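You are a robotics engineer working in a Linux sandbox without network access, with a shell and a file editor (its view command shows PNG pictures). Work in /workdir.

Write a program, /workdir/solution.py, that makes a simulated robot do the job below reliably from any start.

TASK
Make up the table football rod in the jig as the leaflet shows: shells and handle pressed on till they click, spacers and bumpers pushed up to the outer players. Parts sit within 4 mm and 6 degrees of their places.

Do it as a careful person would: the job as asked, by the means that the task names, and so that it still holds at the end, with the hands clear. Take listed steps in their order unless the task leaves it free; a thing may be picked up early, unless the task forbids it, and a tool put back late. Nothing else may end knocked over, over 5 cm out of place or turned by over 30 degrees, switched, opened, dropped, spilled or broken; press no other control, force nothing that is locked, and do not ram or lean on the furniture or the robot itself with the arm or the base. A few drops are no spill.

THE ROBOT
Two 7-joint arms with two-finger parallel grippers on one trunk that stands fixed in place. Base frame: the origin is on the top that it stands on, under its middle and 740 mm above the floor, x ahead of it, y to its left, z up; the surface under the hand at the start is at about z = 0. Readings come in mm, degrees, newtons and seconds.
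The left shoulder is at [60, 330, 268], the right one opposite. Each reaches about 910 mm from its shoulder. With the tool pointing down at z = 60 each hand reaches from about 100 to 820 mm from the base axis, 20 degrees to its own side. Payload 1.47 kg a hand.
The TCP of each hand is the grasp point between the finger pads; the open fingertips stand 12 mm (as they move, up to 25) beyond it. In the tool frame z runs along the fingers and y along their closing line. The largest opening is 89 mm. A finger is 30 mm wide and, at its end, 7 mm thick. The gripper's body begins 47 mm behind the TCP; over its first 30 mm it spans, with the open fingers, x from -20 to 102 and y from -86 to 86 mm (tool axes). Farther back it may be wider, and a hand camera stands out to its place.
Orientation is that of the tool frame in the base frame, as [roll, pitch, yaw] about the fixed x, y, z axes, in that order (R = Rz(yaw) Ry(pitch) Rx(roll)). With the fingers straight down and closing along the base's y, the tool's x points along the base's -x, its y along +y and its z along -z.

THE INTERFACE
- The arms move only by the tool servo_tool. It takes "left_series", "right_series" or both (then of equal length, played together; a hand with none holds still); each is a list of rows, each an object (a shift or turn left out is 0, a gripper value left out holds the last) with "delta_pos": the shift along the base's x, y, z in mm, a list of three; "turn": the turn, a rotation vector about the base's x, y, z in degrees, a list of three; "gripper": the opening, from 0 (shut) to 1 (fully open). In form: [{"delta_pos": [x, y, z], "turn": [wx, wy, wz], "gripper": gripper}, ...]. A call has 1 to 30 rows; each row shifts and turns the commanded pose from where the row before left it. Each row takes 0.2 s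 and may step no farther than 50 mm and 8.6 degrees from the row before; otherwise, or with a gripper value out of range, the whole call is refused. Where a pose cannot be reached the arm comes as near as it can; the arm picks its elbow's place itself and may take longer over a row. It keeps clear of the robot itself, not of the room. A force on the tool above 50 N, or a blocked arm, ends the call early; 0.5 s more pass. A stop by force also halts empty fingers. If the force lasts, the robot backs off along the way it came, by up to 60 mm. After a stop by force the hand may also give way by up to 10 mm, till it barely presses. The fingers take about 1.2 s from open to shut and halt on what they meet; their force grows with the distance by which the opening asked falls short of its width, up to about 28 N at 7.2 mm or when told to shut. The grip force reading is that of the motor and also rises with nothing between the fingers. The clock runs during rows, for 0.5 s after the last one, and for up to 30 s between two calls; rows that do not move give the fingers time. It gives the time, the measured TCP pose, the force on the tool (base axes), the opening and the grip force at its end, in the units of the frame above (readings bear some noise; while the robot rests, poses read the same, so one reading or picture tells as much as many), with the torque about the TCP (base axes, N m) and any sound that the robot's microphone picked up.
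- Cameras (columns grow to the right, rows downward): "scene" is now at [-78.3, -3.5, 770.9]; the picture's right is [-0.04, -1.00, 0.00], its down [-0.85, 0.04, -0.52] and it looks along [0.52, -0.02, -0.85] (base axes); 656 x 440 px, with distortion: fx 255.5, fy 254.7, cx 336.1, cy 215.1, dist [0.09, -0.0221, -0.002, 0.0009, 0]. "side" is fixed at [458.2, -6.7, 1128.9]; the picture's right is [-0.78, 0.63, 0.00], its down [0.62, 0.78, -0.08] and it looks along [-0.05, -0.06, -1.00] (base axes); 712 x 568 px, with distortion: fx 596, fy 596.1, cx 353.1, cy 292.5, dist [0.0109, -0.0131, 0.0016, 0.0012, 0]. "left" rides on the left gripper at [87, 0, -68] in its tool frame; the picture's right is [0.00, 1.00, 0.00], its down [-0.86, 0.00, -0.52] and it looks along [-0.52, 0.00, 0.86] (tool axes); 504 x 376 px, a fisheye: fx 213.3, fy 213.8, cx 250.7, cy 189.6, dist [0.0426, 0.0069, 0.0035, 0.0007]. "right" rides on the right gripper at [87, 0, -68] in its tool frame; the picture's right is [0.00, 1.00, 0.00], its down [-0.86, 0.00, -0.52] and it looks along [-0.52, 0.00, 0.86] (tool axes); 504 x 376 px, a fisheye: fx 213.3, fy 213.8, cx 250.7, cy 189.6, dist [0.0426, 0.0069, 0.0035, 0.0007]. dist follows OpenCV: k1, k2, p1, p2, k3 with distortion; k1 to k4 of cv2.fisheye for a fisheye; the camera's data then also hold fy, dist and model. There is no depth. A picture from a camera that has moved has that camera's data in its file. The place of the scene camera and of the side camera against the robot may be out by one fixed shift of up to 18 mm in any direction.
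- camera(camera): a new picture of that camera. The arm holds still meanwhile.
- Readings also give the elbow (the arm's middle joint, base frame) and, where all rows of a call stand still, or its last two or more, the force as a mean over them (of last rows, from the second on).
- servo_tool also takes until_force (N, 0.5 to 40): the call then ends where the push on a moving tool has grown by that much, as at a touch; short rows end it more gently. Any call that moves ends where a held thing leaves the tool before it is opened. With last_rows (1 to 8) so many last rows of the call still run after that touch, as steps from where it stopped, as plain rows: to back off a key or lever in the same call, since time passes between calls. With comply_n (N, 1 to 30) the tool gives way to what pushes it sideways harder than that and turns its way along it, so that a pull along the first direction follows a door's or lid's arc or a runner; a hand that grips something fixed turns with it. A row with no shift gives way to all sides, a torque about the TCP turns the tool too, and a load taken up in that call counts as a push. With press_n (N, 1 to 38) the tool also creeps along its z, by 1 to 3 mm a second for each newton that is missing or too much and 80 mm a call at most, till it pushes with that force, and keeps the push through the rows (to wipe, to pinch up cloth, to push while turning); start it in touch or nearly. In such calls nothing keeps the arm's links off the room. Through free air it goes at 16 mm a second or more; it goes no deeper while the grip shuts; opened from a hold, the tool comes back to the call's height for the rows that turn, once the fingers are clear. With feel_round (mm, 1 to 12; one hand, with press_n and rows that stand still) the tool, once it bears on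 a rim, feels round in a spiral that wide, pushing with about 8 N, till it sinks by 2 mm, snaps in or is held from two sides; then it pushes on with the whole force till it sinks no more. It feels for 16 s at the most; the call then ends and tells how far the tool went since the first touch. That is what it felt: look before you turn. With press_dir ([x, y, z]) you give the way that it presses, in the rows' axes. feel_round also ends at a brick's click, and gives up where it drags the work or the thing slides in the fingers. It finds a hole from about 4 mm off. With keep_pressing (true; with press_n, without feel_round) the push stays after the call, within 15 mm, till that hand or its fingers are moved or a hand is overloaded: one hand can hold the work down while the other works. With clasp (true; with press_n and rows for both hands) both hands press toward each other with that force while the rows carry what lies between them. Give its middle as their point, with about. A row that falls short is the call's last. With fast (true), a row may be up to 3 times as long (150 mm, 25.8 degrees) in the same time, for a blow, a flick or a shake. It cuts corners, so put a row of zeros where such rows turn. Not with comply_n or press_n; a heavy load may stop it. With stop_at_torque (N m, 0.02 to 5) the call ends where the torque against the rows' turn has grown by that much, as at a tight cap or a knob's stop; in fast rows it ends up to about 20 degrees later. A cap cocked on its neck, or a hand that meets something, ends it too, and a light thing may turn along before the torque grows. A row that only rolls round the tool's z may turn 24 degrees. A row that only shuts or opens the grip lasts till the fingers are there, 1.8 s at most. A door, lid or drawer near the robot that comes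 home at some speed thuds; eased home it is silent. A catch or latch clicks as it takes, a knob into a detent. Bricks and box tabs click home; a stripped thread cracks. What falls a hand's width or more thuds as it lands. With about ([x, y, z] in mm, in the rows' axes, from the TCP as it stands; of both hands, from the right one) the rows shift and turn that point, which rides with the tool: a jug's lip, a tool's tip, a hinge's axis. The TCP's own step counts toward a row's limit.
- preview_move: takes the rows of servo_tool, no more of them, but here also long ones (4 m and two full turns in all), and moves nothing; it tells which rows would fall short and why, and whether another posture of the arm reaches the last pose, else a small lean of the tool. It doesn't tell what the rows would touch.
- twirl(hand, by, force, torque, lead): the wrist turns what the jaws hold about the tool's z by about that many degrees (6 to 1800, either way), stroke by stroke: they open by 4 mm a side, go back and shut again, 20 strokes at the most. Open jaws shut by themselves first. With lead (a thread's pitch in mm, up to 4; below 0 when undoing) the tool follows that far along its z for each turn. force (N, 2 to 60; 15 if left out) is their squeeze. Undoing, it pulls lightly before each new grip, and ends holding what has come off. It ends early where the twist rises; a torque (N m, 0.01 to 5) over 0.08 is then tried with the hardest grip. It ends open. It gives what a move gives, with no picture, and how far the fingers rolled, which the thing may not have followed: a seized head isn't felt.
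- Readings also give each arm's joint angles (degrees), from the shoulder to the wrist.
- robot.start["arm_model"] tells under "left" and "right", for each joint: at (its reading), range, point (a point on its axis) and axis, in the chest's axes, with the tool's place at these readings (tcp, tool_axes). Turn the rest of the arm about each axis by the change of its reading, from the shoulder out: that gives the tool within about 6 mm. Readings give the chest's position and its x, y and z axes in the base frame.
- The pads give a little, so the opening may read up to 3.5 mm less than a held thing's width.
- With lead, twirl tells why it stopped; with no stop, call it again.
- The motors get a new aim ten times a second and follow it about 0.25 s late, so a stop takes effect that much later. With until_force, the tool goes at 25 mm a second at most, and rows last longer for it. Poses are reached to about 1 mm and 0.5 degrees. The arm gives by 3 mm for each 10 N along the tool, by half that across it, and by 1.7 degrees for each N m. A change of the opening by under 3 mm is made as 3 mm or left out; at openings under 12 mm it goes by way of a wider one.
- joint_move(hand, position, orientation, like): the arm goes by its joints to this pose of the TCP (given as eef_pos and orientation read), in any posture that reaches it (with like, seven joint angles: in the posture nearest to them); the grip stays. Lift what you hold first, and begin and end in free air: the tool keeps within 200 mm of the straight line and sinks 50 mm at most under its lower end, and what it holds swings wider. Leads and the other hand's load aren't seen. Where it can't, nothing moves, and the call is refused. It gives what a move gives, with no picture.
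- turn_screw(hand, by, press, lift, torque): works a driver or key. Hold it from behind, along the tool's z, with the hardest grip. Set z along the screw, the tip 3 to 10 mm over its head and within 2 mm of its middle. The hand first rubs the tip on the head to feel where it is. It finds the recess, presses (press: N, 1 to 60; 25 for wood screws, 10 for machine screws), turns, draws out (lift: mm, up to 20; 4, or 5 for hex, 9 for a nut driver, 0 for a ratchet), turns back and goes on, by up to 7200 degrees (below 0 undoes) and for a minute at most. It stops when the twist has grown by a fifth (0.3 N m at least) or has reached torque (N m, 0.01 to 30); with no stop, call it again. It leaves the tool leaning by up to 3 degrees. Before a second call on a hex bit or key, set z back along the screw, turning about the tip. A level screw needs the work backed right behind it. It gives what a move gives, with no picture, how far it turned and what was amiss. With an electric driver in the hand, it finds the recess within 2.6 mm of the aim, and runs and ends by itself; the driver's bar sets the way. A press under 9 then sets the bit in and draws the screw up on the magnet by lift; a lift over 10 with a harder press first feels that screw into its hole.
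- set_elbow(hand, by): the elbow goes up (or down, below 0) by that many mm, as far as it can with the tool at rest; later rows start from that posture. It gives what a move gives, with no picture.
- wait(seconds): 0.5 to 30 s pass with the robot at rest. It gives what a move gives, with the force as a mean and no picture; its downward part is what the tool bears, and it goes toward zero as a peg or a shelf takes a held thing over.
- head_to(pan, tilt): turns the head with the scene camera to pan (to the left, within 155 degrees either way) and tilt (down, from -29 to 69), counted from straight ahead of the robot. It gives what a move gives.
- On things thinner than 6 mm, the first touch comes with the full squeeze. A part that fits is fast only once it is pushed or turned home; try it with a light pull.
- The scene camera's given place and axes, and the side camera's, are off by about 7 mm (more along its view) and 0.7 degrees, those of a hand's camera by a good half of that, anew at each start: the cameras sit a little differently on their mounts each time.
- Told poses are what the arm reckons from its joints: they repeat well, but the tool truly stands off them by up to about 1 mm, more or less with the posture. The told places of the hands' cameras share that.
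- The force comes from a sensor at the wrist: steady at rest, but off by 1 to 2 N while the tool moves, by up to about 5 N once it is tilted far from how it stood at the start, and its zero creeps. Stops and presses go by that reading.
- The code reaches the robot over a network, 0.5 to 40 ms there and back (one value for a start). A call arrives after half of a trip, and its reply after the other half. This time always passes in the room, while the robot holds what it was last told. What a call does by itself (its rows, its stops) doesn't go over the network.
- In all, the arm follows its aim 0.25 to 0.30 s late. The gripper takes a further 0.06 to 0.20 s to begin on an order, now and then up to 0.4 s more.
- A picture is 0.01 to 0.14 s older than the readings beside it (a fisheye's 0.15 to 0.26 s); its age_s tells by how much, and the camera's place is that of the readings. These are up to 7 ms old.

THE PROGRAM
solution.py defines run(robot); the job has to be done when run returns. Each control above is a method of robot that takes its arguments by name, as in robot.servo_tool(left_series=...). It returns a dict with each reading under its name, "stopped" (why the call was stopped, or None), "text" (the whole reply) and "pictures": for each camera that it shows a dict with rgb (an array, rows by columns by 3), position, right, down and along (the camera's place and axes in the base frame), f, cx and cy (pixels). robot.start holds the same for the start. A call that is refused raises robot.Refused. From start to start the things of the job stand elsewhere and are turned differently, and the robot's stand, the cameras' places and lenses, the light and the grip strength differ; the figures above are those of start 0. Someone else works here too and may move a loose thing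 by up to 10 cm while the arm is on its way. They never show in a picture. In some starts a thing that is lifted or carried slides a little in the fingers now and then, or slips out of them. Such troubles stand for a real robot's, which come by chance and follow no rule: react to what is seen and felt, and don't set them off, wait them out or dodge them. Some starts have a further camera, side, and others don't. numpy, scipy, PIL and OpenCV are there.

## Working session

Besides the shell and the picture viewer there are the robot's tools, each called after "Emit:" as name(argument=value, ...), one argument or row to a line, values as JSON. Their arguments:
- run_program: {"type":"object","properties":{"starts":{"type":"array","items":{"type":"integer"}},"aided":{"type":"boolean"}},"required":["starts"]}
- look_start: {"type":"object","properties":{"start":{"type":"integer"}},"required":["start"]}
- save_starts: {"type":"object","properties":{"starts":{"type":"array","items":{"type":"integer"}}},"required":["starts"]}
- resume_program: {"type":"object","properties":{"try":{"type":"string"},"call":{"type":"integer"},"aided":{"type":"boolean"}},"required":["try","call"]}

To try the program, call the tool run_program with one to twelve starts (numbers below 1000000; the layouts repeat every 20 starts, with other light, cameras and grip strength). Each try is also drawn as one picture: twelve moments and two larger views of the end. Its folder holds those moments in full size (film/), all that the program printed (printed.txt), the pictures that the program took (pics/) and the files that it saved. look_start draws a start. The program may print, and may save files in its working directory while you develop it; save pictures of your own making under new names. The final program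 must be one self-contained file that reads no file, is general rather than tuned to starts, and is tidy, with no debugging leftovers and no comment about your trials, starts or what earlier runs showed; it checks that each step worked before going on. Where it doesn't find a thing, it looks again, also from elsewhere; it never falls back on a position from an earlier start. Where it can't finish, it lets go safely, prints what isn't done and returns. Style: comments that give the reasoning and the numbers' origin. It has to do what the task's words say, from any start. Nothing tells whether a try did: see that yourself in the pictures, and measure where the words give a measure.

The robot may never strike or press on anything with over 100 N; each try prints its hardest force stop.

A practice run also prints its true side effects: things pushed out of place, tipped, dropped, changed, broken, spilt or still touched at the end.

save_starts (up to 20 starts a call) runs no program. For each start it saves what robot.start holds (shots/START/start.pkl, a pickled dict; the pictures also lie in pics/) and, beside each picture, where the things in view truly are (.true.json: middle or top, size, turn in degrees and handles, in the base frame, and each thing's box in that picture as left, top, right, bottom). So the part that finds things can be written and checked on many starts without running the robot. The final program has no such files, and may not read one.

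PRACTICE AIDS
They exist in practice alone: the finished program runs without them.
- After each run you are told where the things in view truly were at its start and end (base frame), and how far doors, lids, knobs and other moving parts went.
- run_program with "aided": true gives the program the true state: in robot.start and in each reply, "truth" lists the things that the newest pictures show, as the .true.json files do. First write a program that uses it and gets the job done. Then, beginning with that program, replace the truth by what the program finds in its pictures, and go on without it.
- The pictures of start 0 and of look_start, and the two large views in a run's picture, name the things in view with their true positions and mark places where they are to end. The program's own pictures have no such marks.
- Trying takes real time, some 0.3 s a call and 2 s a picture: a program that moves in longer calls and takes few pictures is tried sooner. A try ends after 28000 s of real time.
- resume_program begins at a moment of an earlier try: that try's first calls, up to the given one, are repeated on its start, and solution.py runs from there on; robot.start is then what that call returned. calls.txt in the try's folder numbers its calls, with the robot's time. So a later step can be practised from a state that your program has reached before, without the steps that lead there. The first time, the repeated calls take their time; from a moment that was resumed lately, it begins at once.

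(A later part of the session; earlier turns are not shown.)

```bash
cd /workdir && cat src/c_vision.py
```

```text
# ------------------------------------------------------------------------------------- hand

FULLY_OPEN = 89
FINGER_HALF = 15
# The hand camera in the tool frame, as its pictures' data give it.
CAMERA = shift([86.6, 0, -67.9]) @ turn([-24.39, -24.39, 87.55])


def tip_length(opening):
    """How far the fingertips stand beyond the TCP (measured by touching the table)."""
    return np.interp(opening, [0, 16, 32, 45, 60, 89], [24.5, 25.2, 25, 23.5, 21, 12.5])


def fingers(opening):
    """The fingers in the tool frame: 7 mm thick over the last 10 mm, 14 mm above."""
    gap, tip = opening / 2, tip_length(opening)
    return [box(None, FINGER_HALF + wider, (s * gap, s * (gap + thick)), (tip - a, tip - b))
            for s in (-1, 1) for wider, thick, a, b in ((0, 7, 0, 10), (1, 14, 10, 45))]


def palm(opening):
    """The knuckles and the palm in the tool frame."""
    gap, tip = opening / 2, tip_length(opening)
    return [box(None, 22, 56, (-80, -46)), box(None, 36, 54, (-175, -80))] + [
        box(None, 12, (s * gap, s * (gap + out)), (tip - a, tip - b))
        for s in (-1, 1) for out, a, b in ((26, 45, 58), (52 - opening / 9, 58, 90))]


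HAND_FITTINGS = [box(None, (76, 110), 16, (-100, -62)), box(None, (36, 76), 8, (-125, -88)),
                 box(None, (-60, -30), 18, (-122, -78))]        # camera, its bracket, plug


# ----------------------------------------------------------------------------------- seeing

def ramp(value, zero, one):
    return np.clip((value - zero) / (one - zero), 0, 1)


def sample(image, uv):
    uv = uv.astype(np.float32)
    return cv2.remap(image, uv[..., 0], uv[..., 1], cv2.INTER_LINEAR)


class View:
    """A hand camera's picture: its geometry, and how much each pixel is of each colour."""

    def __init__(self, picture, tool, opening, mount):
        self.tool, self.opening = tool, opening
        self.focal = np.array([picture["f"], picture["fy"]])
        self.centre = np.array([picture["cx"], picture["cy"]])
        self.lens = np.r_[np.array(picture["dist"])[::-1], 1]
        self.read_colours(picture["rgb"].astype(np.float32) + 4)
        self.set_mount(mount)
        self.mask_hand()

    def read_colours(self, rgb):
        """The green top is the reference for both the colour cast and the local brightness."""
        r, g, b = cv2.GaussianBlur(rgb, (0, 0), 1).transpose(2, 0, 1)
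        top = (g * g > 1.3 * r * b) & (g > 0.98 * r) & (g > b) & (g > 25)
        seen = np.median(rgb[top], 0) if top.sum() > 500 else np.array([84, 102, 74])
        self.rgb = rgb * np.float32([0.82, 1, 0.72] / seen)
        self.tone = np.sqrt(cv2.GaussianBlur(self.rgb, (0, 0), 0.6))
        hue, sat, value = cv2.cvtColor(self.tone ** 2, cv2.COLOR_RGB2HSV).transpose(2, 0, 1)

        def spread(image):
            return cv2.blur(cv2.blur(image.astype(np.float32), (101, 101)), (101, 101)) + 0.02

        def about(middle, width):
            return ramp(abs(wrap(hue - middle)), width + 6, width)

        value = value * spread(top) / spread(top * value)
        warm = about(26, 22)
        self.colours = np.stack([
            about(99, 28) * ramp(sat, 0.1, 0.17),
            about(222, 22) * ramp(sat, 0.3, 0.45),
            about(0, 9) * ramp(sat, 0.42, 0.55),
            warm * ramp(sat, 0.2, 0.3) * ramp(value, 0.9, 1.3),
            warm * ramp(sat, 0.12, 0.2) * ramp(value, 1.5, 1.15),
            about(40, 8) * ramp(sat, 0.42, 0.6),
            ramp(sat, 0.24, 0.15) * ramp(value, 0.6, 1.1),
            ramp(sat, 0.5, 0.3) * ramp(value, 0.55, 0.3)], -1)

    def set_mount(self, mount):
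        """The mount's error is a shift and a turn in the camera's own axes."""
        self.camera = self.tool @ CAMERA @ shift(mount[:3]) @ turn(mount[3:])
        self.eye = place(self.camera)

    def mask_hand(self):
        """Mark the pixels that show neither the hand itself nor the rim round the fisheye."""
        rows, columns = self.rgb.shape[:2]
        uv = np.stack(np.meshgrid(np.arange(0.5, columns, 2), np.arange(0.5, rows, 2)), -1)
        hit, _ = cast(fingers(self.opening) + palm(self.opening),
                      carry(inv(self.tool), self.eye), self.rays(uv) @ self.tool[:3, :3])
        clear = (hit < 0) & (norm(uv - self.centre, axis=-1) < 0.49 * columns)
        self.clear = cv2.resize(clear.astype(np.float32), (columns, rows))
        self.clear[[0, -1]] = self.clear[:, [0, -1]] = 0
        self.well_clear = cv2.erode(self.clear, np.ones((9, 9)))

    def project(self, points):
        q = (points - self.eye) @ self.camera[:3, :3]
        aside = np.hypot(q[..., 0], q[..., 1]) + 1e-9
        theta = np.arctan2(aside, q[..., 2])
        scale = theta * np.polyval(self.lens, theta ** 2) / aside
        return q[..., :2] * scale[..., None] * self.focal + self.centre

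    def rays(self, uv):
        m = (uv - self.centre) / self.focal
        theta = bent = norm(m, axis=-1, keepdims=True) + 1e-9
        for _ in range(8):
            theta = bent / np.polyval(self.lens, theta ** 2)
        return np.concatenate([m / bent * np.sin(theta), np.cos(theta)], -1) @ self.camera[:3, :3].T


def colours_at(views, points):
    """How much each point is of each colour. Steep views count most: less hides from them."""
    total = np.full(points.shape[:-1] + (len(COLOURS),), 0.3e-6, np.float32)
    weights = np.full(points.shape[:-1], 1e-6, np.float32)
    for view in views:
        limit = np.array(view.clear.shape[::-1]) - 1
        u, v = np.moveaxis(np.clip(np.rint(view.project(points)), 0, limit).astype(int), -1, 0)
        weight = view.well_clear[v, u] * unit(view.eye - points)[..., 2].astype(np.float32) ** 12
        total += weight[..., None] * view.colours[v, u]
        weights += weight
    return total / weights[..., None]


LIKE_ENOUGH = 0.68      # the real things score 0.8 and more


def likeness(model, poses, views):
    """For each pose, the share (0 to 1) of the model's patches that look as they should."""
    seen = colours_at(views, np.array([carry(pose, model.probes) for pose in poses]))
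    seen = seen[:, np.arange(len(model.probes)), model.colour]
    return np.where(model.absent, 1 - seen, seen) @ model.weight


def polish(model, pose, views, scatter, rounds=8):
    """The likeliest pose nearby, by narrowing a cloud of trial poses onto its best members."""
    noise = np.random.default_rng(0).normal(size=(rounds, 64, 6))
    mean, scatter = np.zeros(6), np.array(scatter, float)
    for draws in noise:
        trials = mean + scatter * draws
        scores = likeness(model, [pose @ shift(t[:3]) @ turn(t[3:]) for t in trials], views)
        best = trials[np.argsort(-scores)[:12]]
        mean, scatter = best.mean(0), 0.4 * scatter + 0.6 * best.std(0)
    pose = pose @ shift(mean[:3]) @ turn(mean[3:])
    return pose, likeness(model, [pose], views)[0]


def shell_kind(pose, views):
    """A front shell has a white stripe where a back shell has its groove."""
    _, stripe = patch("white", (20, 22), 10, SHELL_THICK)
    white = colours_at(views, carry(pose, stripe))[:, COLOURS.index("white")]
    return FRONT if white.mean() > 0.3 else BACK


class Survey:
    """Pictures of the whole top, searched for a model by sliding its patches over a plan view."""

    CELL = 2.5
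    AREA = ((-40, 760), (-860, 860))        # what the arms can reach, and a rim

    def __init__(self, views):
        self.views, self.plans = views, {}
        axes = [np.arange(a, b, self.CELL) for a, b in self.AREA]
        self.ground = np.stack(np.meshgrid(*axes, [0], indexing="ij"), -1)[:, :, 0]

    def distance(self, solids, pose):
        """How far each cell is from solids, at the height of their origin."""
        points = carry(inv(pose), self.ground + (pose[2, 3] + 1) * Z)
        return distance(solids, points.reshape(-1, 3)).reshape(points.shape[:2])

    def find(self, model, z, yaws, most, where=True):
        """Up to so many poses, the best first, with their origins at height z in given cells."""
        level = 14 if z + model.probes[:, 2].mean() < 20 else 30
        if level not in self.plans:
            self.plans[level] = np.moveaxis(colours_at(self.views, self.ground + level * Z), -1, 0)
        rim = int(norm(model.probes[:, :2], axis=1).max() / self.CELL) + 1
        plan = np.pad(self.plans[level], ((0, 0), (rim, rim), (rim, rim)), constant_values=0.3)
        rows, columns = self.ground.shape[:2]
        weights = np.float32(np.where(model.absent, -model.weight, model.weight))
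        best, best_yaw = np.full((rows, columns), -1.0), np.zeros((rows, columns))
        for yaw in yaws:
            cells = np.rint(carry(turn(yaw * Z), model.probes) / self.CELL).astype(int) + rim
            score = np.zeros((rows, columns), np.float32)
            for (i, j, _), colour, weight in zip(cells, model.colour, weights):
                score += weight * plan[colour, i:i + rows, j:j + columns]
            best_yaw[score > best] = yaw
            best = np.maximum(best, score)
        best, found = np.where(where, best, -1), []
        while len(found) < most + 2 and best.max() > 0:
            cell = np.unravel_index(best.argmax(), best.shape)
            pose = shift(self.ground[cell] + z * Z) @ turn(best_yaw[cell] * Z)
            found.append(polish(model, pose, self.views, [3, 3, 0, 0, 0, (yaws[1] - yaws[0]) / 2]))
            best[self.distance(model.solids, pose) < 12] = -1
        found.sort(key=lambda hit: -hit[1])
        self.last = found
        return [pose for pose, score in found[:most] if score > LIKE_ENOUGH]


def find_edges(model, pose, view, reach):
    """Match the model's visible colour borders to the picture, within `reach` pixels.

    Returns the model's points, the pixels found, the borders' normals and a weight for each.
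    """
    eye = carry(inv(pose), view.eye)
    colour = np.array([COLOURS.index(s.colour) if s.colour else -1 for s in model.solids] + [-1])
    lines = [outline(solid, eye) for solid in model.solids]
    owner = np.repeat(np.arange(len(lines)), [len(points) for points, _ in lines])
    points, directions = (np.vstack(column) for column in zip(*lines))
    uv = view.project(carry(pose, points))
    normal = unit(view.project(carry(pose, points + 0.3 * directions)) - uv)[:, ::-1] * [1, -1]
    (behind, depth_behind), (ahead, depth_ahead) = (
        cast(model.solids, eye, view.rays(uv + s * normal) @ pose[:3, :3]) for s in (-0.4, 0.4))
    swap = ahead == owner
    normal[swap] *= -1
    keep = ((swap | (behind == owner)) & (colour[behind] != colour[ahead]) & (colour[owner] >= 0)
            & (abs(np.where(swap, depth_ahead, depth_behind) - norm(points - eye, axis=1)) < 6))
    for s in (-2.5, 2.5):
        keep &= sample(view.clear, (uv + s * normal)[None])[0] > 0.9
    points, uv, normal, own = points[keep], uv[keep], normal[keep], colour[owner[keep]]
    if not len(points):
        return points, uv, normal, np.zeros(0)

    # The border is the steepest step that has the solid's colour inside it and another outside.
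    offsets = np.arange(-reach - 2, reach + 2.1, 0.25)
    across = uv[:, None] + offsets[:, None] * normal[:, None]
    tone, share = sample(view.tone, across), np.zeros(across.shape[:2])
    for c in set(own):
        share[own == c] = sample(np.ascontiguousarray(view.colours[..., c]), across[own == c])
    step = norm(tone[:, 11:-5] - tone[:, 5:-11], axis=-1)
    fitting = share[:, :-16] * (1 - share[:, 16:])
    offsets = offsets[8:-8]
    at = (step * (0.1 + ramp(fitting, 0, 0.4)) * (1 - 0.4 * (offsets / reach) ** 2)).argmax(1)
    each = np.arange(len(points))
    weight = ramp(fitting[each, at], 0.05, 0.3) * ramp(step[each, at], 0.03, 0.1)
    return points, uv + offsets[at, None] * normal, normal, weight * (abs(offsets[at]) < reach)


def fit(model, pose, views, doubt, reaches=(8, 5, 3, 3)):
    """Fit a model's edges. `doubt` is how far each shift and turn, in its own axes, may be off.

    Returns the pose and the share of the edges that were then found where they belong.
    """
    def moved(x):
        return pose @ shift((x * doubt)[:3]) @ turn((x * doubt)[3:])

    def misses(x):
        at = moved(x)
        return np.concatenate([((view.project(carry(at, points)) - uv) * normal).sum(1)
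                               for view, (points, uv, normal, _) in zip(views, edges)])

    x = np.zeros(6)
    for reach in reaches:
        edges = [find_edges(model, moved(x), view, reach) for view in views]
        weight = np.concatenate([e[3] for e in edges])
        if weight.sum() < 6:
            return pose, 0.0
        for _ in range(5):
            miss = misses(x)
            slope = np.array([misses(x + 0.01 * e) - miss for e in np.eye(6)]) / 0.01
            trust = weight / (1 + (4 * miss / reach) ** 2)      # Cauchy: strays count little
            x = x - np.linalg.solve(slope * trust @ slope.T + np.eye(6), slope * trust @ miss + x)
    return moved(x), np.mean((weight > 0.3) & (abs(misses(x)) < 1.6))


def find_screw(view, at, reach):
    """The pixel of the screw head, a grey 8 mm disc on the orange board, near a point; or None."""
    cell, half = 0.25, 6.5
    steps = np.arange(-reach - half, reach + half + cell / 2, cell)
    grid = np.stack(np.meshgrid(steps, steps, [0], indexing="ij"), -1)[:, :, 0]
    uv = view.project(at + grid)
    rgb, clear = sample(view.rgb, uv), sample(view.clear, uv)
    n, middle = int(half / cell), len(steps) // 2
    disc = norm(grid[middle - n:middle + n + 1, middle - n:middle + n + 1], axis=-1) < 4
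    grey = np.clip((rgb[..., 2] + 0.04) / (rgb[..., 0] + 0.04), 0, 0.9)
    match = cv2.matchTemplate(grey, cv2.GaussianBlur(np.float32(disc), (0, 0), 2),
                              cv2.TM_CCOEFF_NORMED)
    match[cv2.erode(clear, np.ones((2 * n + 1, 2 * n + 1)))[n:-n, n:-n] < 0.9] = 0
    i, j = np.unravel_index(match.argmax(), match.shape)
    return uv[i + n, j + n] if match[i, j] > 0.78 else None


def calibrate(views, jig):
    """The camera's mount and the jig's pose that make all views agree on the jig's screws."""
    def pose_of(x):
        return jig @ flat(*x[6:])

    def misses(x):
        for view in views:
            view.set_mount(x[:6])
        screws = carry(pose_of(x), SCREWS)
        # The mount is good to about 4 mm and 0.4 degrees, a screw's pixel to about 0.3.
        prior = 0.3 * x / [4, 4, 5, 0.5, 0.5, 0.5, 20, 20, 0.7, 5]
        return np.concatenate([view.project(screws[i]) - uv for view, i, uv in seen] + [prior])

    x = np.zeros(10)
    for reach in (18, 4):
        seen = [(view, i, find_screw(view, screw, reach))
                for view in views for i, screw in enumerate(carry(pose_of(x), SCREWS))]
        seen = [s for s in seen if s[2] is not None]
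        if len(seen) < 10:
            raise Trouble("too few of the jig's screws are to be seen")
        for scale in (3, 0.5):
            x = least_squares(misses, x, loss="cauchy", f_scale=scale).x
        miss = np.median(abs(misses(x)[:-10]))
    if miss > 0.6:
        raise Trouble("the views of the jig's screws do not agree")
    return x[:6], pose_of(x)
```

```bash
cd /workdir && cat src/d_arm.py src/e_plan.py
```

```text
# ------------------------------------------------------------------------------------- arms

UPPER_ARM, FOREARM = 297.7, 351.2       # these five from the joints' points in arm_model
FOREARM_CRANK = 12.75                   # the forearm's axis against the line elbow to wrist
WRIST_BACK, WRIST_ASIDE = 246.8, 76     # the wrist joint, from the TCP


def lean_and_twist(pose):
    """Split a tool pose into a twist about the vertical and, after it, a lean."""
    lean = unit(np.cross(-Z, pose[:3, 2])) * angle(-Z, pose[:3, 2])
    return lean, bearing((turn(-lean) @ pose)[:3, 0])


Posture = namedtuple("Posture", "elbow wrist stretch bend roll")


class Arm:
    """One arm: its readings, the pose last commanded (aim), and ways to move it."""

    def __init__(self, robot, name):
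        self.robot, self.name = robot, name
        self.side = 1 if name == "left" else -1
        self.shoulder = np.array([60, 330 * self.side, 268.0])
        self.mount = np.zeros(6)
        self.jig = None             # where the jig is by this arm's own reckoning
        self.load = None            # what the jaws hold, with its pose in the tool frame
        self.snaps = 0              # how many have been heard while this arm moved
        self.note(robot.wait(seconds=0.5))
        self.aim = self.pose

    def note(self, reply):
        self.reply = reply
        self.pose = shift(reply[self.name + "_eef_pos"])
        self.pose[:3, :3] = Rotation.from_euler(
            "xyz", reply[self.name + "_orientation"], degrees=True).as_matrix()
        self.force = np.array(reply[self.name + "_force"])
        self.opening = reply[self.name + "_opening"]
        self.joints = reply[self.name + "_joint angles"]
        self.snaps += any(line.startswith("heard") and ("snap" in line or "click" in line)
                          for line in reply["text"].splitlines())

    def posture(self, pose):
        """The elbow-up posture for a tool pose; the wrist's place is found by iteration."""
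        along = pose[:3, 2]
        flange = place(pose) - WRIST_BACK * along
        forearm = unit((flange - self.shoulder) * [1, 1, 0])
        for _ in range(6):
            ahead = unit(forearm - (forearm @ along) * along)
            wrist = flange - WRIST_ASIDE * ahead
            span = wrist - self.shoulder
            stretch, out = norm(span), unit(span * [1, 1, 0])
            cosine = (stretch ** 2 + FOREARM ** 2 - UPPER_ARM ** 2) / (2 * stretch * FOREARM)
            slope = np.arcsin(span[2] / stretch) - np.arccos(np.clip(cosine, -1, 1))
            axis = slope - np.radians(FOREARM_CRANK)
            forearm = unit(forearm + 2 * (out * np.cos(axis) + Z * np.sin(axis)))
        elbow = wrist - FOREARM * (out * np.cos(slope) + Z * np.sin(slope))
        roll = bearing([pose[:3, 0] @ ahead, pose[:3, 1] @ ahead])
        return Posture(elbow, wrist, stretch, angle(forearm, along), roll)

    def strain(self, pose):
        """0 for an easy pose, more toward the ends of the joints, inf where it is out of reach."""
        p = self.posture(pose)
        if not (105 < p.stretch < 632 and 10 < p.bend < 150 and abs(p.roll) < 168):
            return np.inf
        folded = 100 * (p.stretch < 135)    # the elbow is at its end; only swinging it aside helps
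        return folded + (max(0, 160 - p.stretch) + max(0, p.stretch - 590)
                         + 2 * max(0, 20 - p.bend) + max(0, abs(p.roll) - 150)) / 2

    def play(self, rows, **options):
        """Run rows. Returns whether the touch asked for by until_force ended them."""
        for first in range(0, len(rows), 30):
            batch = rows[first:first + 30]
            self.note(self.robot.servo_tool(**{self.name + "_series": batch}, **options))
            for row in batch:
                at = place(self.aim) + row.get("delta_pos", 0)
                self.aim = turn(row.get("turn", [0, 0, 0])) @ self.aim
                self.aim[:3, 3] = at
            stopped = self.reply["stopped"]
            # After a stop or a row that fell short, the robot goes on from where the tool is.
            if stopped or "as far as the arm can" in self.reply["text"] or (
                    norm(self.force) < 5 and not near(self.aim, self.pose, 1.5, 0.8)):
                self.aim = self.pose
            if stopped and "as was asked" in stopped:
                return True
            if stopped:
                raise Trouble(stopped)
        return False

    def rows_through(self, poses, step, degrees=8.5):
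        rows, last = [], self.aim
        for pose in poses:
            way, swing = place(pose) - place(last), turn_between(last, pose)
            n = int(max(1, np.ceil(norm(way) / step), np.ceil(norm(swing) / degrees)))
            rows += [{"delta_pos": (way / n).tolist(), "turn": (swing / n).tolist()}] * n
            last = pose
        return rows

    def move(self, *poses, step=30):
        """Go through free air, straight from pose to pose."""
        self.play(self.rows_through(poses, step) + [{}])
        if not near(self.pose, poses[-1], 4, 2):
            raise Trouble(f"the {self.name} hand fell short of its aim")

    def feel(self, way, force, step=2):
        """Go along a vector till the push has grown by that force; returns whether it did."""
        return self.play(self.rows_through([shift(way) @ self.aim], step), until_force=force)

    def route(self, goal, height, bow):
        """Poses to a goal: up to that TCP height, across with a bow to one side, and down.

        The tool twists the way round that keeps the last joint within its range.
        """
        def coordinates(pose, roll):
            out = place(pose) - self.shoulder
            lean, twist = lean_and_twist(pose)
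            twist = bearing(out) + roll + wrap(twist - bearing(out) - roll)
            return np.r_[place(pose)[:2], max(pose[2, 3], height), twist, lean]

        start = coordinates(self.aim, self.side * self.joints[6])
        end = coordinates(goal, self.posture(goal).roll)
        change = end - start
        n = int(max(1, norm(change[:3]) / 35, norm(change[3:]) / 8)) + 1
        poses = []
        for share in np.linspace(0, 1, n + 1):
            c = start + share * change
            pose = (shift(c[:3] + np.sin(np.pi * share) * bow) @ turn(c[4:])
                    @ tool_pose([0, 0, 0], c[3]))
            # Nearer than this to the shoulder the elbow is folded up and swings aside.
            out = (place(pose) - WRIST_BACK * pose[:3, 2] - self.shoulder) * [1, 1, 0]
            detour = min(max(0, 225 - norm(out)), 30 * n * min(share, 1 - share))
            poses.append(shift(detour * unit(out)) @ pose)
        return poses + [goal]

    def reaches(self, poses):
        """Whether the robot says that it can follow these poses from where the tool is."""
        rows = self.rows_through(poses, np.inf, np.inf)
        return "short" not in self.robot.preview_move(**{self.name + "_series": rows})["text"]

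    def raise_elbow(self):
        """Return to the elbow-up posture that the planning assumes; only high in free air."""
        p = self.posture(self.pose)
        if norm(self.reply[self.name + "_elbow"] - p.elbow) < 50 or p.stretch < 135:
            return
        like = [-self.side * bearing(p.wrist - self.shoulder), self.joints[1], 0, self.joints[3], 0,
                p.bend, self.side * p.roll]
        try:
            self.note(self.robot.joint_move(
                hand=self.name, position=place(self.pose).tolist(),
                orientation=self.reply[self.name + "_orientation"], like=[float(a) for a in like]))
        except self.robot.Refused:
            self.note(self.robot.set_elbow(hand=self.name, by=200))
        self.aim = self.pose

    def grip(self, opening):
        self.play([{"gripper": opening / FULLY_OPEN}, {}, {}])

    def look(self):
        picture = self.robot.camera(camera=self.name)["pictures"][self.name]
        return View(picture, self.pose, self.opening, self.mount)


# --------------------------------------------------------------------------------- planning

Hold = namedtuple("Hold", "tool width final")       # the tool's pose in the part's frame
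Plan = namedtuple("Plan", "cost arm part hold source target")
JAW_ROOM = 14                                       # the jaws open this much wider than a part
DETOUR = 75                                         # the cost of putting a shell down to regrip it
TRAVEL_HEIGHT = 115                                 # a carried part then hangs above all but the leaflet


def holds_at(edge, low, high, width, final, leans):
    """Holds whose pads reach forward to x = edge and cover the part's side from low to high.

    The hand leans forward by each of the angles, with its camera ahead or behind.
    """
    holds = []
    for lean, twist in product(leans, (0, 180)):
        tool = turn(lean * Y) @ tool_pose(tip_length(width) * Z, twist)
        a = np.radians(lean)
        tip = [edge - FINGER_HALF * np.cos(a) - max(0, (high - low) * np.tan(a)), 0,
               low + FINGER_HALF * abs(np.sin(a))]
        holds.append(Hold(shift(tip) @ tool, width, final))
    return holds


def shell_holds(final):
    places = {"torso": (28, 31.6), "shorts": (-6, 25.6), "foot": (-30, 23.2)}
    return [hold for name, (edge, width) in places.items() for hold in holds_at(
        edge, 3, SHELL_THICK, width, name == final, (0, -12, 12, -24, 24, -34, 34))]


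# A front shell goes in by its shorts, as the rod is in the fingers' way at the torso. The rod is
# held as near its middle as its collar allows. A ring's leading face stands out of the jaws.
HOLDS = {BACK: shell_holds("torso"), FRONT: shell_holds("shorts"),
         ROD: holds_at(-31, -13, 0, 14, True, (0,)),
         SPACER: holds_at(3.5, -8.5, 0, 25, True, (0,)),
         BUMPER: holds_at(11, -11, 0, 30, True, (0,)),
         HANDLE: holds_at(15, -12, 0, 33, True, (0,))}


def alike(model, pose, flips=(0,)):
    """The poses of a part that come to the same thing: round parts may be spun about their axis."""
    spins = (0,) if model in SHELLS else (0, -15, 15, -30, 30, -45, 45)
    return [pose @ turn(flip * Z) @ turn(spin * X) for flip in flips for spin in spins]


@lru_cache
def hand_skin(opening):
    return np.vstack([skin(fingers(opening), 6), skin(palm(opening) + HAND_FITTINGS, 11)])


def gap(points, things, radius=0):
    """The least distance of balls from things; only counted up to 30 mm."""
    least = 30
    for model, pose in things:
        local = carry(inv(pose), points)
        local = local[(abs(local - model.middle) < model.half + radius + least).all(1)]
        if len(local):
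            least = min(least, distance(model.solids, local).min() - radius)
    return least


def arm_gap(arm, tool, opening, things):
    """How clear the hand is, and the wrist and forearm: a chain of balls of 55 mm radius."""
    p = arm.posture(tool)
    links = np.vstack([carry(tool, [-200 * Z, -260 * Z]), np.linspace(p.wrist, p.elbow, 6)])
    return min(gap(carry(tool, hand_skin(round(opening))), things),
               gap(links, [t for t in things if t.model in (LEAFLET, WALLS)], 55))


def stance_cost(arm, tool, width, things):
    """How awkward it is to come down to a tool pose with open jaws; inf if it can't be done."""
    cost = max(arm.strain(tool), arm.strain(shift(60 * Z) @ tool)) + angle(tool[:3, 2], -Z)
    if cost == np.inf:
        return cost
    opening = round(width + JAW_ROOM)
    tips = carry(tool, np.vstack([hand_skin(opening), hand_skin(round(width))]))
    if min(tips[:, 2].min(), gap(tips, things)) < 0.5:
        return np.inf
    # What lies under the fingertips may be near, since its height is known; all else may not.
    room = min(arm_gap(arm, shift(up * Z) @ tool, opening, things) for up in (12, 40))
    return np.inf if room < 1.5 else cost + max(0, 12 - room) ** 2 / 2


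def way_out(arm, part, hold, things):
    """The level shift that brings a part out from under the rod; None if there is none."""
    body = carry(part.pose, part.model.skin)
    things = [t for t in things if t.model is ROD]
    for length, heading in product(range(0, 200, 20), range(0, 360, 30)):
        way = carry(turn(heading * Z), length * X)
        if min(gap(body + way + up * Z, things) for up in (12, 24, 36)) > 7 and all(
                arm_gap(arm, shift(share * way) @ part.pose @ hold.tool, hold.width, things) > 4
                for share in np.linspace(0, 1, length // 7 + 1)
        ) and arm.strain(shift(way) @ part.pose @ hold.tool) < 30:
            return way
    return None


# What is searched for: how many there are, the height of their origins, the yaws tried.
STOCK = [(LEAFLET, 1, 0, (-30, 31, 2)), (BATTEN, 1, 0, (-30, 31, 2)), (REST, 1, 0, (-30, 31, 2)),
         (BACK, 6, 0, (0, 360, 10)), (ROD, 1, 30, (50, 131, 2)), (HANDLE, 1, 27, (0, 180, 10)),
         (BUMPER, 2, 25, (0, 180, 15)), (SPACER, 2, 22, (0, 180, 15))]


class Bench:
    """What stands on the top, and the ways among it."""

    def __init__(self):
        self.jig = None
        self.fixtures, self.loose, self.built = [], [], []
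        self.survey = None

    def things(self, but=None):
        fixed = [Thing(STAND, np.eye(4))]
        if self.jig is not None:
            fixed += [Thing(JIG, self.jig), Thing(WALLS, self.jig)]
        return [t for t in fixed + self.fixtures + self.built + self.loose if t is not but]

    def recognise(self, views):
        """Find all that lies about; the big things first, as they hide look-alikes of the small."""
        survey = Survey(views)
        cells = survey.distance(TOP, self.jig) < -20
        groove = np.zeros_like(cells)
        for model, pose in [Thing(STAND, np.eye(4))] + self.built:
            cells &= survey.distance(model.solids, pose) > 12
        self.fixtures, self.loose = [], []
        for model, count, z, yaws in STOCK:
            count -= sum(t.model in (SHELLS if model in SHELLS else [model]) for t in self.built)
            yaws = bearing(self.jig[:3, 0]) + np.arange(*yaws)
            # Round parts belong in the batten's groove; the rest is easily taken for the batten.
            areas = [groove, ~groove] if model in SLEEVES else [~groove if model is REST else True]
            for area in areas:
                for pose in survey.find(model, z, yaws, count, cells & area) if count else []:
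                    count -= 1
                    apart = survey.distance(model.solids, pose)
                    if model is BATTEN:
                        groove = apart < 0
                    elif model is not REST:
                        cells &= apart > 12
                    thing = Thing(shell_kind(pose, views) if model in SHELLS else model,
                                  self.lying(model, pose) if model in SLEEVES else pose)
                    (self.loose if model in HOLDS else self.fixtures).append(thing)

    def lying(self, model, pose):
        """A round part lies along the batten's groove if it is in it, else on the top."""
        x, y, yaw, floor = *pose[:2, 3], bearing(pose[:3, 0]), 0
        for batten in (thing.pose for thing in self.fixtures if thing.model is BATTEN):
            if (abs(carry(inv(batten), place(pose)))[:2] < BATTEN.half[:2]).all():
                yaw, floor = bearing(batten[:3, 1]), GROOVE_FLOOR
        return flat(x, y, floor + model.half[2], yaw)

    def route(self, arm, goal):
        """The straightest route that keeps the arm and its load 20 mm from everything."""
        things, load, routes = self.things(), arm.load, []
        for bow in (0, -60, 60, -120, -180):
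            poses = arm.route(goal, TRAVEL_HEIGHT, bow * X)
            rooms = [arm_gap(arm, pose, arm.opening, things) for pose in poses[:-1]]
            if load:
                rooms += [gap(carry(pose @ load.pose, load.model.skin), things) for pose in poses[:-1]]
            awkward = sum(min(100, arm.strain(pose)) for pose in poses)
            routes.append((10 * sum(max(0, 20 - r) ** 2 for r in rooms) + awkward + abs(bow), poses))
            if routes[-1][0] < 60:
                break
        return min(routes, key=lambda route: route[0])[1]

    def plans(self, arms, part, targets, run_in, final):
        """All ways to take a part and bring it to one of the targets, the easiest first."""
        things, plans = self.things(but=part), []
        nearly = shift(-11 * unit(run_in) * [1, 1, 0])      # at a ring's seat it is meant to be tight
        flips = (0, 180) if part.model in RINGS else (0,)
        for arm, hold in product(arms, HOLDS[part.model]):
            if final and not hold.final:
                continue

            def cost(pose):
                return stance_cost(arm, pose @ hold.tool, hold.width, things)

            sources = [(cost(pose), pose) for pose in alike(part.model, part.pose, flips)]
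            sources = [(c, pose) for c, pose in sources if c < np.inf
                       and way_out(arm, Thing(part.model, pose), hold, things) is not None]
            ends = [((cost(nearly @ pose) + cost(shift(-run_in) @ pose)) / 2, pose)
                    for target in targets for pose in alike(part.model, target) if sources]
            for (a, source), (b, target) in product(sources, ends):
                # Short ways, small turns and a wrist near its middle are preferred.
                effort = (norm(place(target) - place(source)) + norm(turn_between(source, target))
                          + abs(arm.posture(target @ hold.tool).roll)
                          + norm(place(source) - arm.shoulder)) / 40
                # So is a camera that goes ahead of a round part and sees where it is to go.
                effort += 10 * (part.model not in SHELLS and hold.tool[0, 0] < 0)
                if b < np.inf:
                    plans.append(Plan(a + b + effort, arm, part, hold, source, target))
        return sorted(plans, key=lambda plan: plan.cost)

    def allot(self, arms, steps):
        """Share like parts out among their seats. Returns for each step its part and the plans."""
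        parts = [thing for thing in self.loose if thing.model is steps[0].model]
        table = [[self.plans(arms, part, [self.jig @ step.seat], self.jig[:3, :3] @ step.run_in, True)
                  for part in parts] for step in steps[:len(parts)]]
        costs = [[min([DETOUR] + [plan.cost for plan in plans]) for plans in row] for row in table]
        pairs = zip(*linear_sum_assignment(costs)) if parts else []
        return [(steps[i], parts[j], table[i][j]) for i, j in pairs]

    def spots(self, arms, part, seat):
        """Free places on the top, the nearest first, from which a shell can go to its seat."""
        things = self.things(but=part)
        ends = [(stance_cost(arm, seat @ hold.tool, hold.width, things), arm, hold)
                for arm, hold in product(arms, HOLDS[part.model]) if hold.final]
        ends = [end for end in ends if end[0] < min(cost for cost, _, _ in ends) + 10]
        things.append(Thing(ROD, self.jig @ ROD_SEAT))
        points = lattice([(190, 560), span(620), (0, 0)], 35)
        points = points[distance(TOP, carry(inv(self.jig), points)) < -100]
        detour = norm(points - place(part.pose), axis=1) + norm(points - place(seat), axis=1) / 2
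        for point, yaw in product(points[detour.argsort()], (0, -45, 45, -90, 90)):
            spot = flat(*point, yaw)
            if gap(carry(spot, part.model.skin), things) > 25 and any(
                    stance_cost(arm, spot @ hold.tool, hold.width, things) < cost + 3
                    for cost, arm, hold in ends):
                yield spot
```

```bash
cd /workdir && cat src/f_job.py dev/dbg.py; ls dev runs tmp
```

```text
# -------------------------------------------------------------------------------------- job

class Step:
    """A part and its seat in the jig's frame; run_in is its straight way there."""

    def __init__(self, where, model, seat, run_in=-12 * Z):
        self.name = f"the {where} {model.name}"
        self.model, self.seat, self.run_in = model, seat, run_in


def threaded(model, side, y):
    """A sleeve's step: from 10 mm before one end of the rod to its seat, y from the middle."""
    run = (ROD_SHORT if side > 0 else ROD_LONG) + model.half[0] + 10 - y
    return Step(SIDES[side], model, ROD_SEAT @ flat(side * y, 0, 0, 90 + 90 * side), -side * run * Y)


SIDES = {1: "left", 0: "middle", -1: "right"}
HANDLE_BORE = 45
# Each kind of shell fills the far nest first, so that nothing is carried over finished work.
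STEPS = (
    [Step(SIDES[s], BACK, shift([0, 150 * s, NEST_FLOOR])) for s in (-1, 0, 1)]
    + [Step("steel", ROD, ROD_SEAT, -20 * Z)]
    + [Step(SIDES[s], FRONT, shift([0, 150 * s, NEST_FLOOR + SHELL_THICK])) for s in (1, 0, -1)]
    + [threaded(SPACER, s, PLAYER_SIDE + 6) for s in (1, -1)]
    + [threaded(BUMPER, s, PLAYER_SIDE + 12 + 13) for s in (1, -1)]
    + [threaded(HANDLE, -1, ROD_LONG - HANDLE_BORE + HANDLE.half[0])])

# Where a part does not go in at once it is tried this far aside; its fits have about 1 mm play.
SEARCH = np.array([(0, 0), (-1, 0), (1, 0), (0, 1), (0, -1), (-2, 0), (2, 0), (1, 1), (-1, -1),
                   (1, -1), (-1, 1), (0, 2), (0, -2)])

# How far a part's pose may be off, as it lies, in the jaws, and in its seat: see fit().
LYING = np.array([5, 5, 0.3, 0.3, 0.3, 4])
HELD = np.array([3, 0.3, 2, 0.3, 3, 0.5])
SEATED = np.array([3, 3, 1.5, 1, 2, 2])


class Job:
    def __init__(self, robot):
        self.arms = [Arm(robot, "left"), Arm(robot, "right")]
        self.bench = Bench()
        self.done = {}

    def undone(self, model=None):
        return [step for step in STEPS if step not in self.done and model in (None, step.model)]

    # Getting about and looking round

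    def travel(self, arm, goal):
        if not near(arm.pose, goal, 1.5, 1):
            arm.move(*self.bench.route(arm, goal)[:-1], step=45)
            arm.raise_elbow()
            if not near(arm.pose, goal, 1.5, 1):
                arm.move(goal)

    def park(self, arm):
        """High up and off to the arm's own side, as far as the top reaches."""
        x, y = 400, arm.shoulder[1]
        if self.bench.jig is not None:
            x, y, _ = carry(self.bench.jig, [250, 510 * arm.side, 0])
        self.travel(arm, tool_pose([x, arm.side * np.clip(arm.side * y, 330, 620), 330], 0))

    def use(self, arm):
        self.park(self.arms[arm.side > 0])
        return arm

    def look_down(self, arm, ys):
        self.use(arm).grip(FULLY_OPEN)
        views = []
        for y, pitch in ys:
            self.travel(arm, tool_pose([320, y, 280], -90 * arm.side, pitch))
            views.append(arm.look())
        return views

    def find_jig(self):
        """Draw the hands in, find the jig from above, and calibrate each camera on its screws."""
        for arm in sorted(self.arms, key=lambda arm: -arm.side * arm.pose[1, 3]):
            arm.move(shift([330, 280 * arm.side, 300] - place(arm.aim)) @ arm.aim)
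            arm.raise_elbow()
        views = [view for arm in self.arms
                 for view in self.look_down(arm, [(250 * arm.side, 15), (30 * arm.side, 15)])]
        found = Survey(views).find(JIG, 0, range(-24, 25, 3), 1)
        if not found:
            raise Trouble("the jig is not to be seen")
        self.bench.jig = found[0]
        self.bench.recognise(views)
        for arm in self.arms[::-1]:
            self.use(arm)
            middle, views = bearing(place(self.bench.jig) - arm.shoulder) / 2, []
            # Twists tell the camera's offset from the jig's, heights tell its tilt from both.
            for twist, y, z, pitch in ((-75, 0, 150, 0), (-75, -40, 80, 0), (0, 0, 190, -15),
                                       (0, 0, 100, 0), (75, 40, 80, 0), (75, 0, 150, 0)):
                self.travel(arm, tool_pose(carry(self.bench.jig, [20, y, z]), middle + twist, pitch))
                views.append(arm.look())
            arm.mount, arm.jig = calibrate(views, self.bench.jig)
            self.bench.jig = arm.jig

    def survey(self):
        middle = carry(self.bench.jig, TOP[0].middle)[1]
        self.bench.recognise([
            view for arm in sorted(self.arms, key=lambda arm: arm.pose[2, 3])
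            for view in self.look_down(arm, [(middle + arm.side * y, pitch)
                                             for y, pitch in ((0, 15), (250, 15), (500, 5))])])

    # Taking and putting down

    def feasible(self, plans, run_in):
        """The first of the plans whose poses the robot itself says it can reach."""
        for plan in plans[:20]:
            pick, put = plan.source @ plan.hold.tool, plan.target @ plan.hold.tool
            arm = self.use(plan.arm)
            if all(arm.reaches(arm.route(poses[0], TRAVEL_HEIGHT, 0)[-2::-3][::-1] + poses)
                   for poses in ([pick], [shift(-run_in) @ put, put])):
                return plan
        return None

    def locate(self, model, pose, views):
        """Where exactly a part lies that was last seen about there."""
        scatter = [4, 4, 0, 0, 0, 0 if model in RINGS else 150 / model.half[0]]
        pose, score = polish(model, pose, views[-1:], scatter)
        if score < 0.6 or (model in SHELLS and shell_kind(pose, views[-1:]) is not model):
            raise Trouble(f"the {model.name} is not where it was")
        doubt = LYING * ([1, 1, 1, 0, 1, 0.1] if model is ROD or model in RINGS else 1)
        pose, share = fit(model, pose, views, doubt)
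        if share < 0.25:
            raise Trouble(f"the {model.name} does not lie as it should")
        return pose

    def take(self, plan):
        arm, (model, pose), hold = plan.arm, plan.part, plan.hold
        way_round = inv(pose) @ plan.source
        grasp = way_round @ hold.tool
        arm.grip(hold.width + JAW_ROOM)
        self.travel(arm, shift(40 * Z) @ pose @ grasp)
        pose = self.locate(model, pose, [arm.look()])
        arm.move(shift(28 * Z) @ pose @ grasp)
        if arm.feel(-28 * Z, 8, 4) and arm.pose[2, 3] > (pose @ grasp)[2, 3] + 2:
            raise Trouble(f"the fingers met something on the way down to the {model.name}")
        arm.grip(0)
        if not hold.width - 5.5 < arm.opening < hold.width + 2.5:
            raise Trouble(f"the jaws shut to {arm.opening} mm, not on the {model.name}")
        part = Thing(model, pose @ way_round)
        arm.load = Thing(model, inv(arm.pose) @ part.pose)
        arm.load.pose[1, 3] = 0             # the jaws centre it
        self.source, self.first_sight = part.pose, self.sight(arm)
        self.bench.loose = [thing for thing in self.bench.loose if thing is not plan.part]
        way = way_out(arm, part, hold, self.bench.things())
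        if way is not None and way.any():
            arm.move(shift(1.5 * Z) @ arm.aim)
            if arm.feel(way, 6, 4):
                raise Trouble(f"the {model.name} is caught under the rod")
        arm.move(shift(35 * Z) @ arm.aim, step=9)

    def sight(self, arm):
        """The load's pose in the tool frame as the camera sees it."""
        pose, share = fit(arm.load.model, arm.pose @ arm.load.pose, [arm.look()], HELD)
        return inv(arm.pose) @ pose

    def see_load(self, arm):
        """Allow for a slide in the jaws. Two sights are compared, so that their bias cancels."""
        slid = self.sight(arm) @ inv(self.first_sight) @ arm.load.pose
        if not near(slid, arm.load.pose, 1.2, 2) and arm.load.model not in SLEEVES:
            arm.load = Thing(arm.load.model, slid)

    def release(self, arm):
        arm.load = None
        arm.grip(arm.opening + JAW_ROOM)
        arm.move(shift(45 * Z) @ arm.aim, step=12)

    def set_down(self, arm, spot):
        model = arm.load.model
        self.travel(arm, shift(25 * Z) @ spot @ inv(arm.load.pose))
        arm.feel(-30 * Z, 6 if model is ROD else 4)
        self.bench.loose.append(Thing(model, spot))
        self.release(arm)

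    def move_aside(self, part, seat):
        """Put a shell where it can be taken by the hold that its seat needs."""
        spots = self.bench.spots(self.arms, part, seat)
        for _ in range(8):
            plans = self.bench.plans(self.arms, part, list(islice(spots, 8)), -25 * Z, False)
            plan = self.feasible(plans, -25 * Z)
            if plan:
                self.take(plan)
                self.set_down(plan.arm, plan.target)
                return True
        return False

    # Fitting the parts

    def lay(self, arm, target, run_in):
        """Lower a shell or the rod till it touches; on a wall or a pin it lands 5 mm too high."""
        for dx, dy in SEARCH:
            goal = target @ shift([dx, dy, 0]) @ inv(arm.load.pose)
            arm.move(shift(-run_in) @ goal)
            arm.feel(run_in - 4 * Z, 6 if arm.load.model is ROD else 3.5, 1.2)
            if arm.pose[2, 3] < goal[2, 3] + 2.7:
                return self.release(arm)
        raise Trouble(f"the {arm.load.model.name} does not drop into its seat")

    def thread(self, arm, target, run_in):
        """Get a sleeve over the rod's end, and slide it on till it meets resistance."""
        along, model = unit(run_in), arm.load.model
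        for dz, dy in 2 * SEARCH:
            goal = target @ shift([0, dy, dz]) @ inv(arm.load.pose)
            arm.move(shift(-run_in) @ goal)
            if not arm.feel(22 * along, 5, 1.5):
                break
        else:
            raise Trouble(f"the {model.name} does not go over the rod's end")
        arm.feel(place(goal) + 4 * along - place(arm.aim), 16 if model is HANDLE else 6, 3)
        self.release(arm)

    def press(self, arm, tool, way):
        """Push with shut fingers till the part snaps home; its fit takes up to 35 N."""
        arm.grip(0)
        arm.move(shift((arm.aim[2, 3] - tool[2, 3]) * Z) @ tool, tool, step=12)
        snaps = arm.snaps
        for force in (38, 40):
            arm.feel(way, force, 1)
            arm.move(tool)
            if arm.snaps > snaps:
                break
        arm.move(shift(45 * Z) @ tool)

    def fit_part(self, step):
        model, jig = step.model, self.bench.jig
        run_in = jig[:3, :3] @ step.run_in
        if model is ROD:
            # Front shells that the seated rod would put out of reach are moved first.
            ahead = copy(self.bench)
            ahead.loose = [t for t in ahead.loose if t.model is not ROD] + [Thing(ROD, jig @ step.seat)]
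            for later, part, plans in ahead.allot(self.arms, self.undone(FRONT)):
                if (not plans or plans[0].cost > DETOUR) and self.move_aside(part, jig @ later.seat):
                    return
        allotted = self.bench.allot(self.arms, self.undone(model))
        if not allotted:
            raise Trouble(f"no {model.name} is to be seen")
        _, part, plans = allotted[0]
        plan = self.feasible(plans, run_in)
        if model in SHELLS and (not plan or plan.cost > DETOUR) and self.move_aside(part, jig @ step.seat):
            return
        if not plan:
            raise Trouble(f"no hand can bring the {model.name} to its place")

        arm = plan.arm
        seat, target = arm.jig @ step.seat, arm.jig @ inv(jig) @ plan.target
        self.take(plan)
        self.travel(arm, shift(-run_in + (0 if model in SLEEVES else 10) * Z) @ target @ inv(arm.load.pose))
        self.see_load(arm)
        snaps = arm.snaps
        (self.thread if model in SLEEVES else self.lay)(arm, target, run_in)
        tool = target @ plan.hold.tool
        if model is FRONT and arm.snaps == snaps:
            tool[:3, 3] = carry(seat, [15, 0, SHELL_THICK + 10]) - tip_length(0) * tool[:3, 2]
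            self.press(arm, tool, -25 * Z)
        if model is HANDLE and arm.snaps == snaps:
            self.press(arm, shift(-(HANDLE.half[0] + FINGER_HALF + 20) * unit(run_in)) @ tool,
                       40 * unit(run_in))
        if model in (FRONT, HANDLE) and arm.snaps == snaps:
            raise Trouble(f"{step.name} has not snapped home")
        self.confirm(arm, step)
        self.done[step] = Thing(model, jig @ step.seat)
        self.bench.built = list(self.done.values())

    def confirm(self, arm, step):
        seat = arm.jig @ step.seat
        view = arm.look()
        pose, share = fit(step.model, seat, [view], SEATED)
        self.seen = (pose, share, view)

    def reach_for(self, step, back=0):
        """An arm and its pose for the jaws round a seated sleeve, or so far behind it."""
        part, hold = self.done[step], HOLDS[step.model][0]
        things = [thing for thing in self.bench.things(but=part) if thing.model is not ROD]
        ways = [(stance_cost(arm, pose @ hold.tool, hold.width, things)
                 + norm(place(pose) - arm.shoulder) / 40, arm, pose @ hold.tool)
                for arm in self.arms for pose in alike(step.model, arm.jig @ step.seat @ shift(-back * X))]
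        _, arm, tool = min(ways, key=lambda way: way[0])
        return self.use(arm), tool

    def centre_rod(self):
        """Pressing the handle on drives the rod to the end of its 3 mm of play; draw it back."""
        step = STEPS[-1]
        arm, tool = self.reach_for(step)
        arm.grip(HOLDS[HANDLE][0].width + JAW_ROOM)
        self.travel(arm, shift(30 * Z) @ tool)
        arm.feel(-30 * Z, 8, 4)
        arm.grip(0)
        arm.move(shift(-3 * (arm.jig @ step.seat)[:3, 0]) @ arm.aim)
        self.release(arm)

    def snug(self, step):
        """Straddle the rod behind a bumper and push the rings up to their player."""
        arm, tool = self.reach_for(step, 11 + BUMPER.half[0] + 10)
        along = (arm.jig @ step.seat)[:3, 0]
        arm.grip(20)
        self.travel(arm, shift(30 * Z) @ tool)
        arm.look()
        arm.feel(-30 * Z, 5, 4)
        arm.feel(15 * along, 5, 1.2)
        arm.move(tool, shift(45 * Z) @ tool)
        arm.look()

    def let_go(self):
        """Put back what a hand still holds, and bring the hands up clear."""
        for arm in self.arms:
            arm.play([{}])
            if arm.load and arm.opening > 8:
                self.set_down(arm, self.source)
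            elif arm.pose[2, 3] < TRAVEL_HEIGHT - 10:
                self.release(arm)
            arm.load = None

    def build(self):
        for _ in range(8):
            try:
                self.let_go()
                self.survey()
                while self.undone():
                    self.fit_part(self.undone()[0])
                self.centre_rod()
                for step in STEPS:
                    if step.model is BUMPER:
                        self.snug(step)
                return
            except Trouble as trouble:
                print(f"Looking again: {trouble}.")


def run(robot):
    job = Job(robot)
    job.find_jig()
    job.build()
    for arm in job.arms:
        job.park(arm)

# ---- practice only: logging
import pickle as _pk, time as _t
np.set_printoptions(precision=1,suppress=True,linewidth=200)
_n=[0]; _log=open('log.txt','w'); _calls=[0]; _clock=[0]; _truth=[[]]
def _p(*a): print('c%d %.0fs'%(_calls[0],_clock[0]),*a,file=_log,flush=True)
def _d(a,b):
    r=inv(a)@b; return np.r_[place(r),Rotation.from_matrix(r[:3,:3]).as_rotvec(degrees=True)]
_KEY={BACK:'back',FRONT:'front',ROD:'steel',BATTEN:'batten',REST:'rest',LEAFLET:'leaf',SPACER:'spacer',BUMPER:'bumper',HANDLE:'handle'}
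def _e(m,p):
    c=carry(p,{ROD:[-32.5,0,0],LEAFLET:[96.5,0,133],BACK:[0,0,9.5],FRONT:[0,0,7.2],BATTEN:[0,0,6],REST:[0,0,16]}.get(m,[0,0,0]))
    T=[x for x in _truth[0] if _KEY.get(m,'shell') in x['name']]
    if not T: return ''
    x=min(T,key=lambda x:norm(x['centre']-c)); a=wrap(2*(bearing(p[:3,0])-x['yaw']-(0 if m in SLEEVES else 90)))/2
    return 'err %s %.1f tilt %s'%(c-x['centre'],a,x['tilt'])
def _l(self):
    r=self.robot.camera(camera=self.name); _truth[0]=r.get('truth') or []
    d=dict(pic=r['pictures'][self.name],pose=self.pose,opening=self.opening,mount=self.mount.copy(),truth=r.get('truth'),hand=self.name,joints=self.joints,clock=self.reply['clock'],jig=self.jig,load=self.load and (self.load.model.name,self.load.pose.copy()),call=_calls[0])
    _pk.dump(d,open('v_%03d.pkl'%_n[0],'wb')); _n[0]+=1
    v=View(d['pic'],self.pose,self.opening,self.mount); v.n=_n[0]-1
    return v
Arm.look=_l
_fit=fit; _fits=[]
def fit(model,pose,views,doubt,*a,**k):
    import sys
    r=_fit(model,pose,views,doubt,*a,**k); who=sys._getframe(1).f_code.co_name
    _p('   fit',who,model.name,[v.n for v in views],_d(pose,r[0]),'share %.2f like %.2f'%(r[1],likeness(model,[r[0]],views[-1:])[0]),_e(model,r[0]))
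    _fits.append((who,model.name,pose,[v.n for v in views],r[0],r[1])); _pk.dump(_fits,open('fits.pkl','wb'))
    return r
_feel=Arm.feel
def _f(self,way,force,*a,**k):
    p=place(self.aim).copy(); r=_feel(self,way,force,*a,**k)
    _p('   feel',self.name[0],np.array(way),force,'->',r,'went',place(self.pose)-p,'at',place(self.pose),'F',self.force,'g',self.opening); return r
Arm.feel=_f
_rec=Bench.recognise
def _r(self,views):
    _rec(self,views); _p('  seen',*['%s%s/%.0f'%(m.name[:2],place(p)[:3].round(),bearing(p[:3,0])) for m,p in self.fixtures+self.loose])
Bench.recognise=_r
_take=Job.take
def _tk(self,p,*a,**k):
    A,B=p.source@p.hold.tool,p.target@p.hold.tool
    _p(' TAKE',p.arm.name,p.part.model.name,'cost %.0f'%p.cost,place(p.source),'tw %.0f/%.0f'%(lean_and_twist(A)[1],angle(A[:3,2],-Z)),'->',place(p.target),'tw %.0f/%.0f'%(lean_and_twist(B)[1],angle(B[:3,2],-Z)))
    return _take(self,p,*a,**k)
Job.take=_tk
class _R:
    def __init__(s,r): s._r=r
    def __getattr__(s,n):
        f=getattr(s._r,n)
        if n in('start','Refused'): return f
        def g(**k):
            r=f(**k); _calls[0]+=1; _clock[0]=r.get('clock',_clock[0])
            x=[l[:230] for l in r['text'].split('\n') if not l.startswith(('clock','left_','right_','chest','head ','left joints','right joints','every row')) and 'as was asked' not in l]
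            if x and n!='camera': _p('      !',n,*x)
            if n in('joint_move','set_elbow'): _p('      !',n,k['hand'])
            return r
        return g
_run=run; _print=print
def print(*a,**k):
    _print(*[str(x)[:90] for x in a],**k)
    if not k: _p('PRINT',*a)
def run(robot):
    t=_t.time()
    try: _run(_R(robot))
    except Exception as e:
        import traceback; _p(traceback.format_exc()); print('CRASH',e)
    _p('END real %.0f cpu %.0f'%(_t.time()-t,_t.process_time()))
dev:
base.py
base2.py
c1.py
c2.py
c3.py
c4.py
c5.py
cam.py
dbg.py
ds.py
e1.py
e2.py
e3.py
e4.py
e5.py
e6.py
e7.py
e8.py
e9.py
k1.py
k2.py
lib.py
m1.py
m2.py
m3.py
mont.py
o1.py
o2.py
o3.py
o4.py
p1.py
p2.py
t1.py
t2.py
t3.py
t4.py
t5.py
t6.py
t7.py
t8.py
t9.py
tr.py
vw.py

runs:
002_start0
003_start0
004_start0
005_start0
006_start0
007_start0
009_start0
010_start0
010_start1
010_start2
010_start3
010_start4
010_start5
010_start6
010_start7
010_start8
010_start9
011_start10
011_start11
011_start12
011_start13
011_start14
011_start15
011_start16
011_start17
011_start18
011_start19
012_start0
012_start13
012_start15
012_start17
013_start0
014_start1
014_start10
014_start11
014_start12
014_start14
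014_start15
014_start16
014_start17
014_start2
014_start3
014_start5
014_start9
015_start9
016_start9
017_start9
018_start15
019_start15
020_start2

tmp:
a.txt
b.txt
cal10.pkl
cal11.pkl
cal12.pkl
cal13.pkl
cal14.pkl
cal15.pkl
cal16.pkl
cal18.pkl
cal19.pkl
ds.pkl
log.txt
m0.png
m1.png
m2.png
mounts.pkl
o1
o2
sol_ba.pkl
sol_bu.pkl
sol_fr.pkl
sol_ha.pkl
sol_ro.pkl
sol_sp.pkl
t3.png
t5.png
t7.png
t8.png
v.png
```

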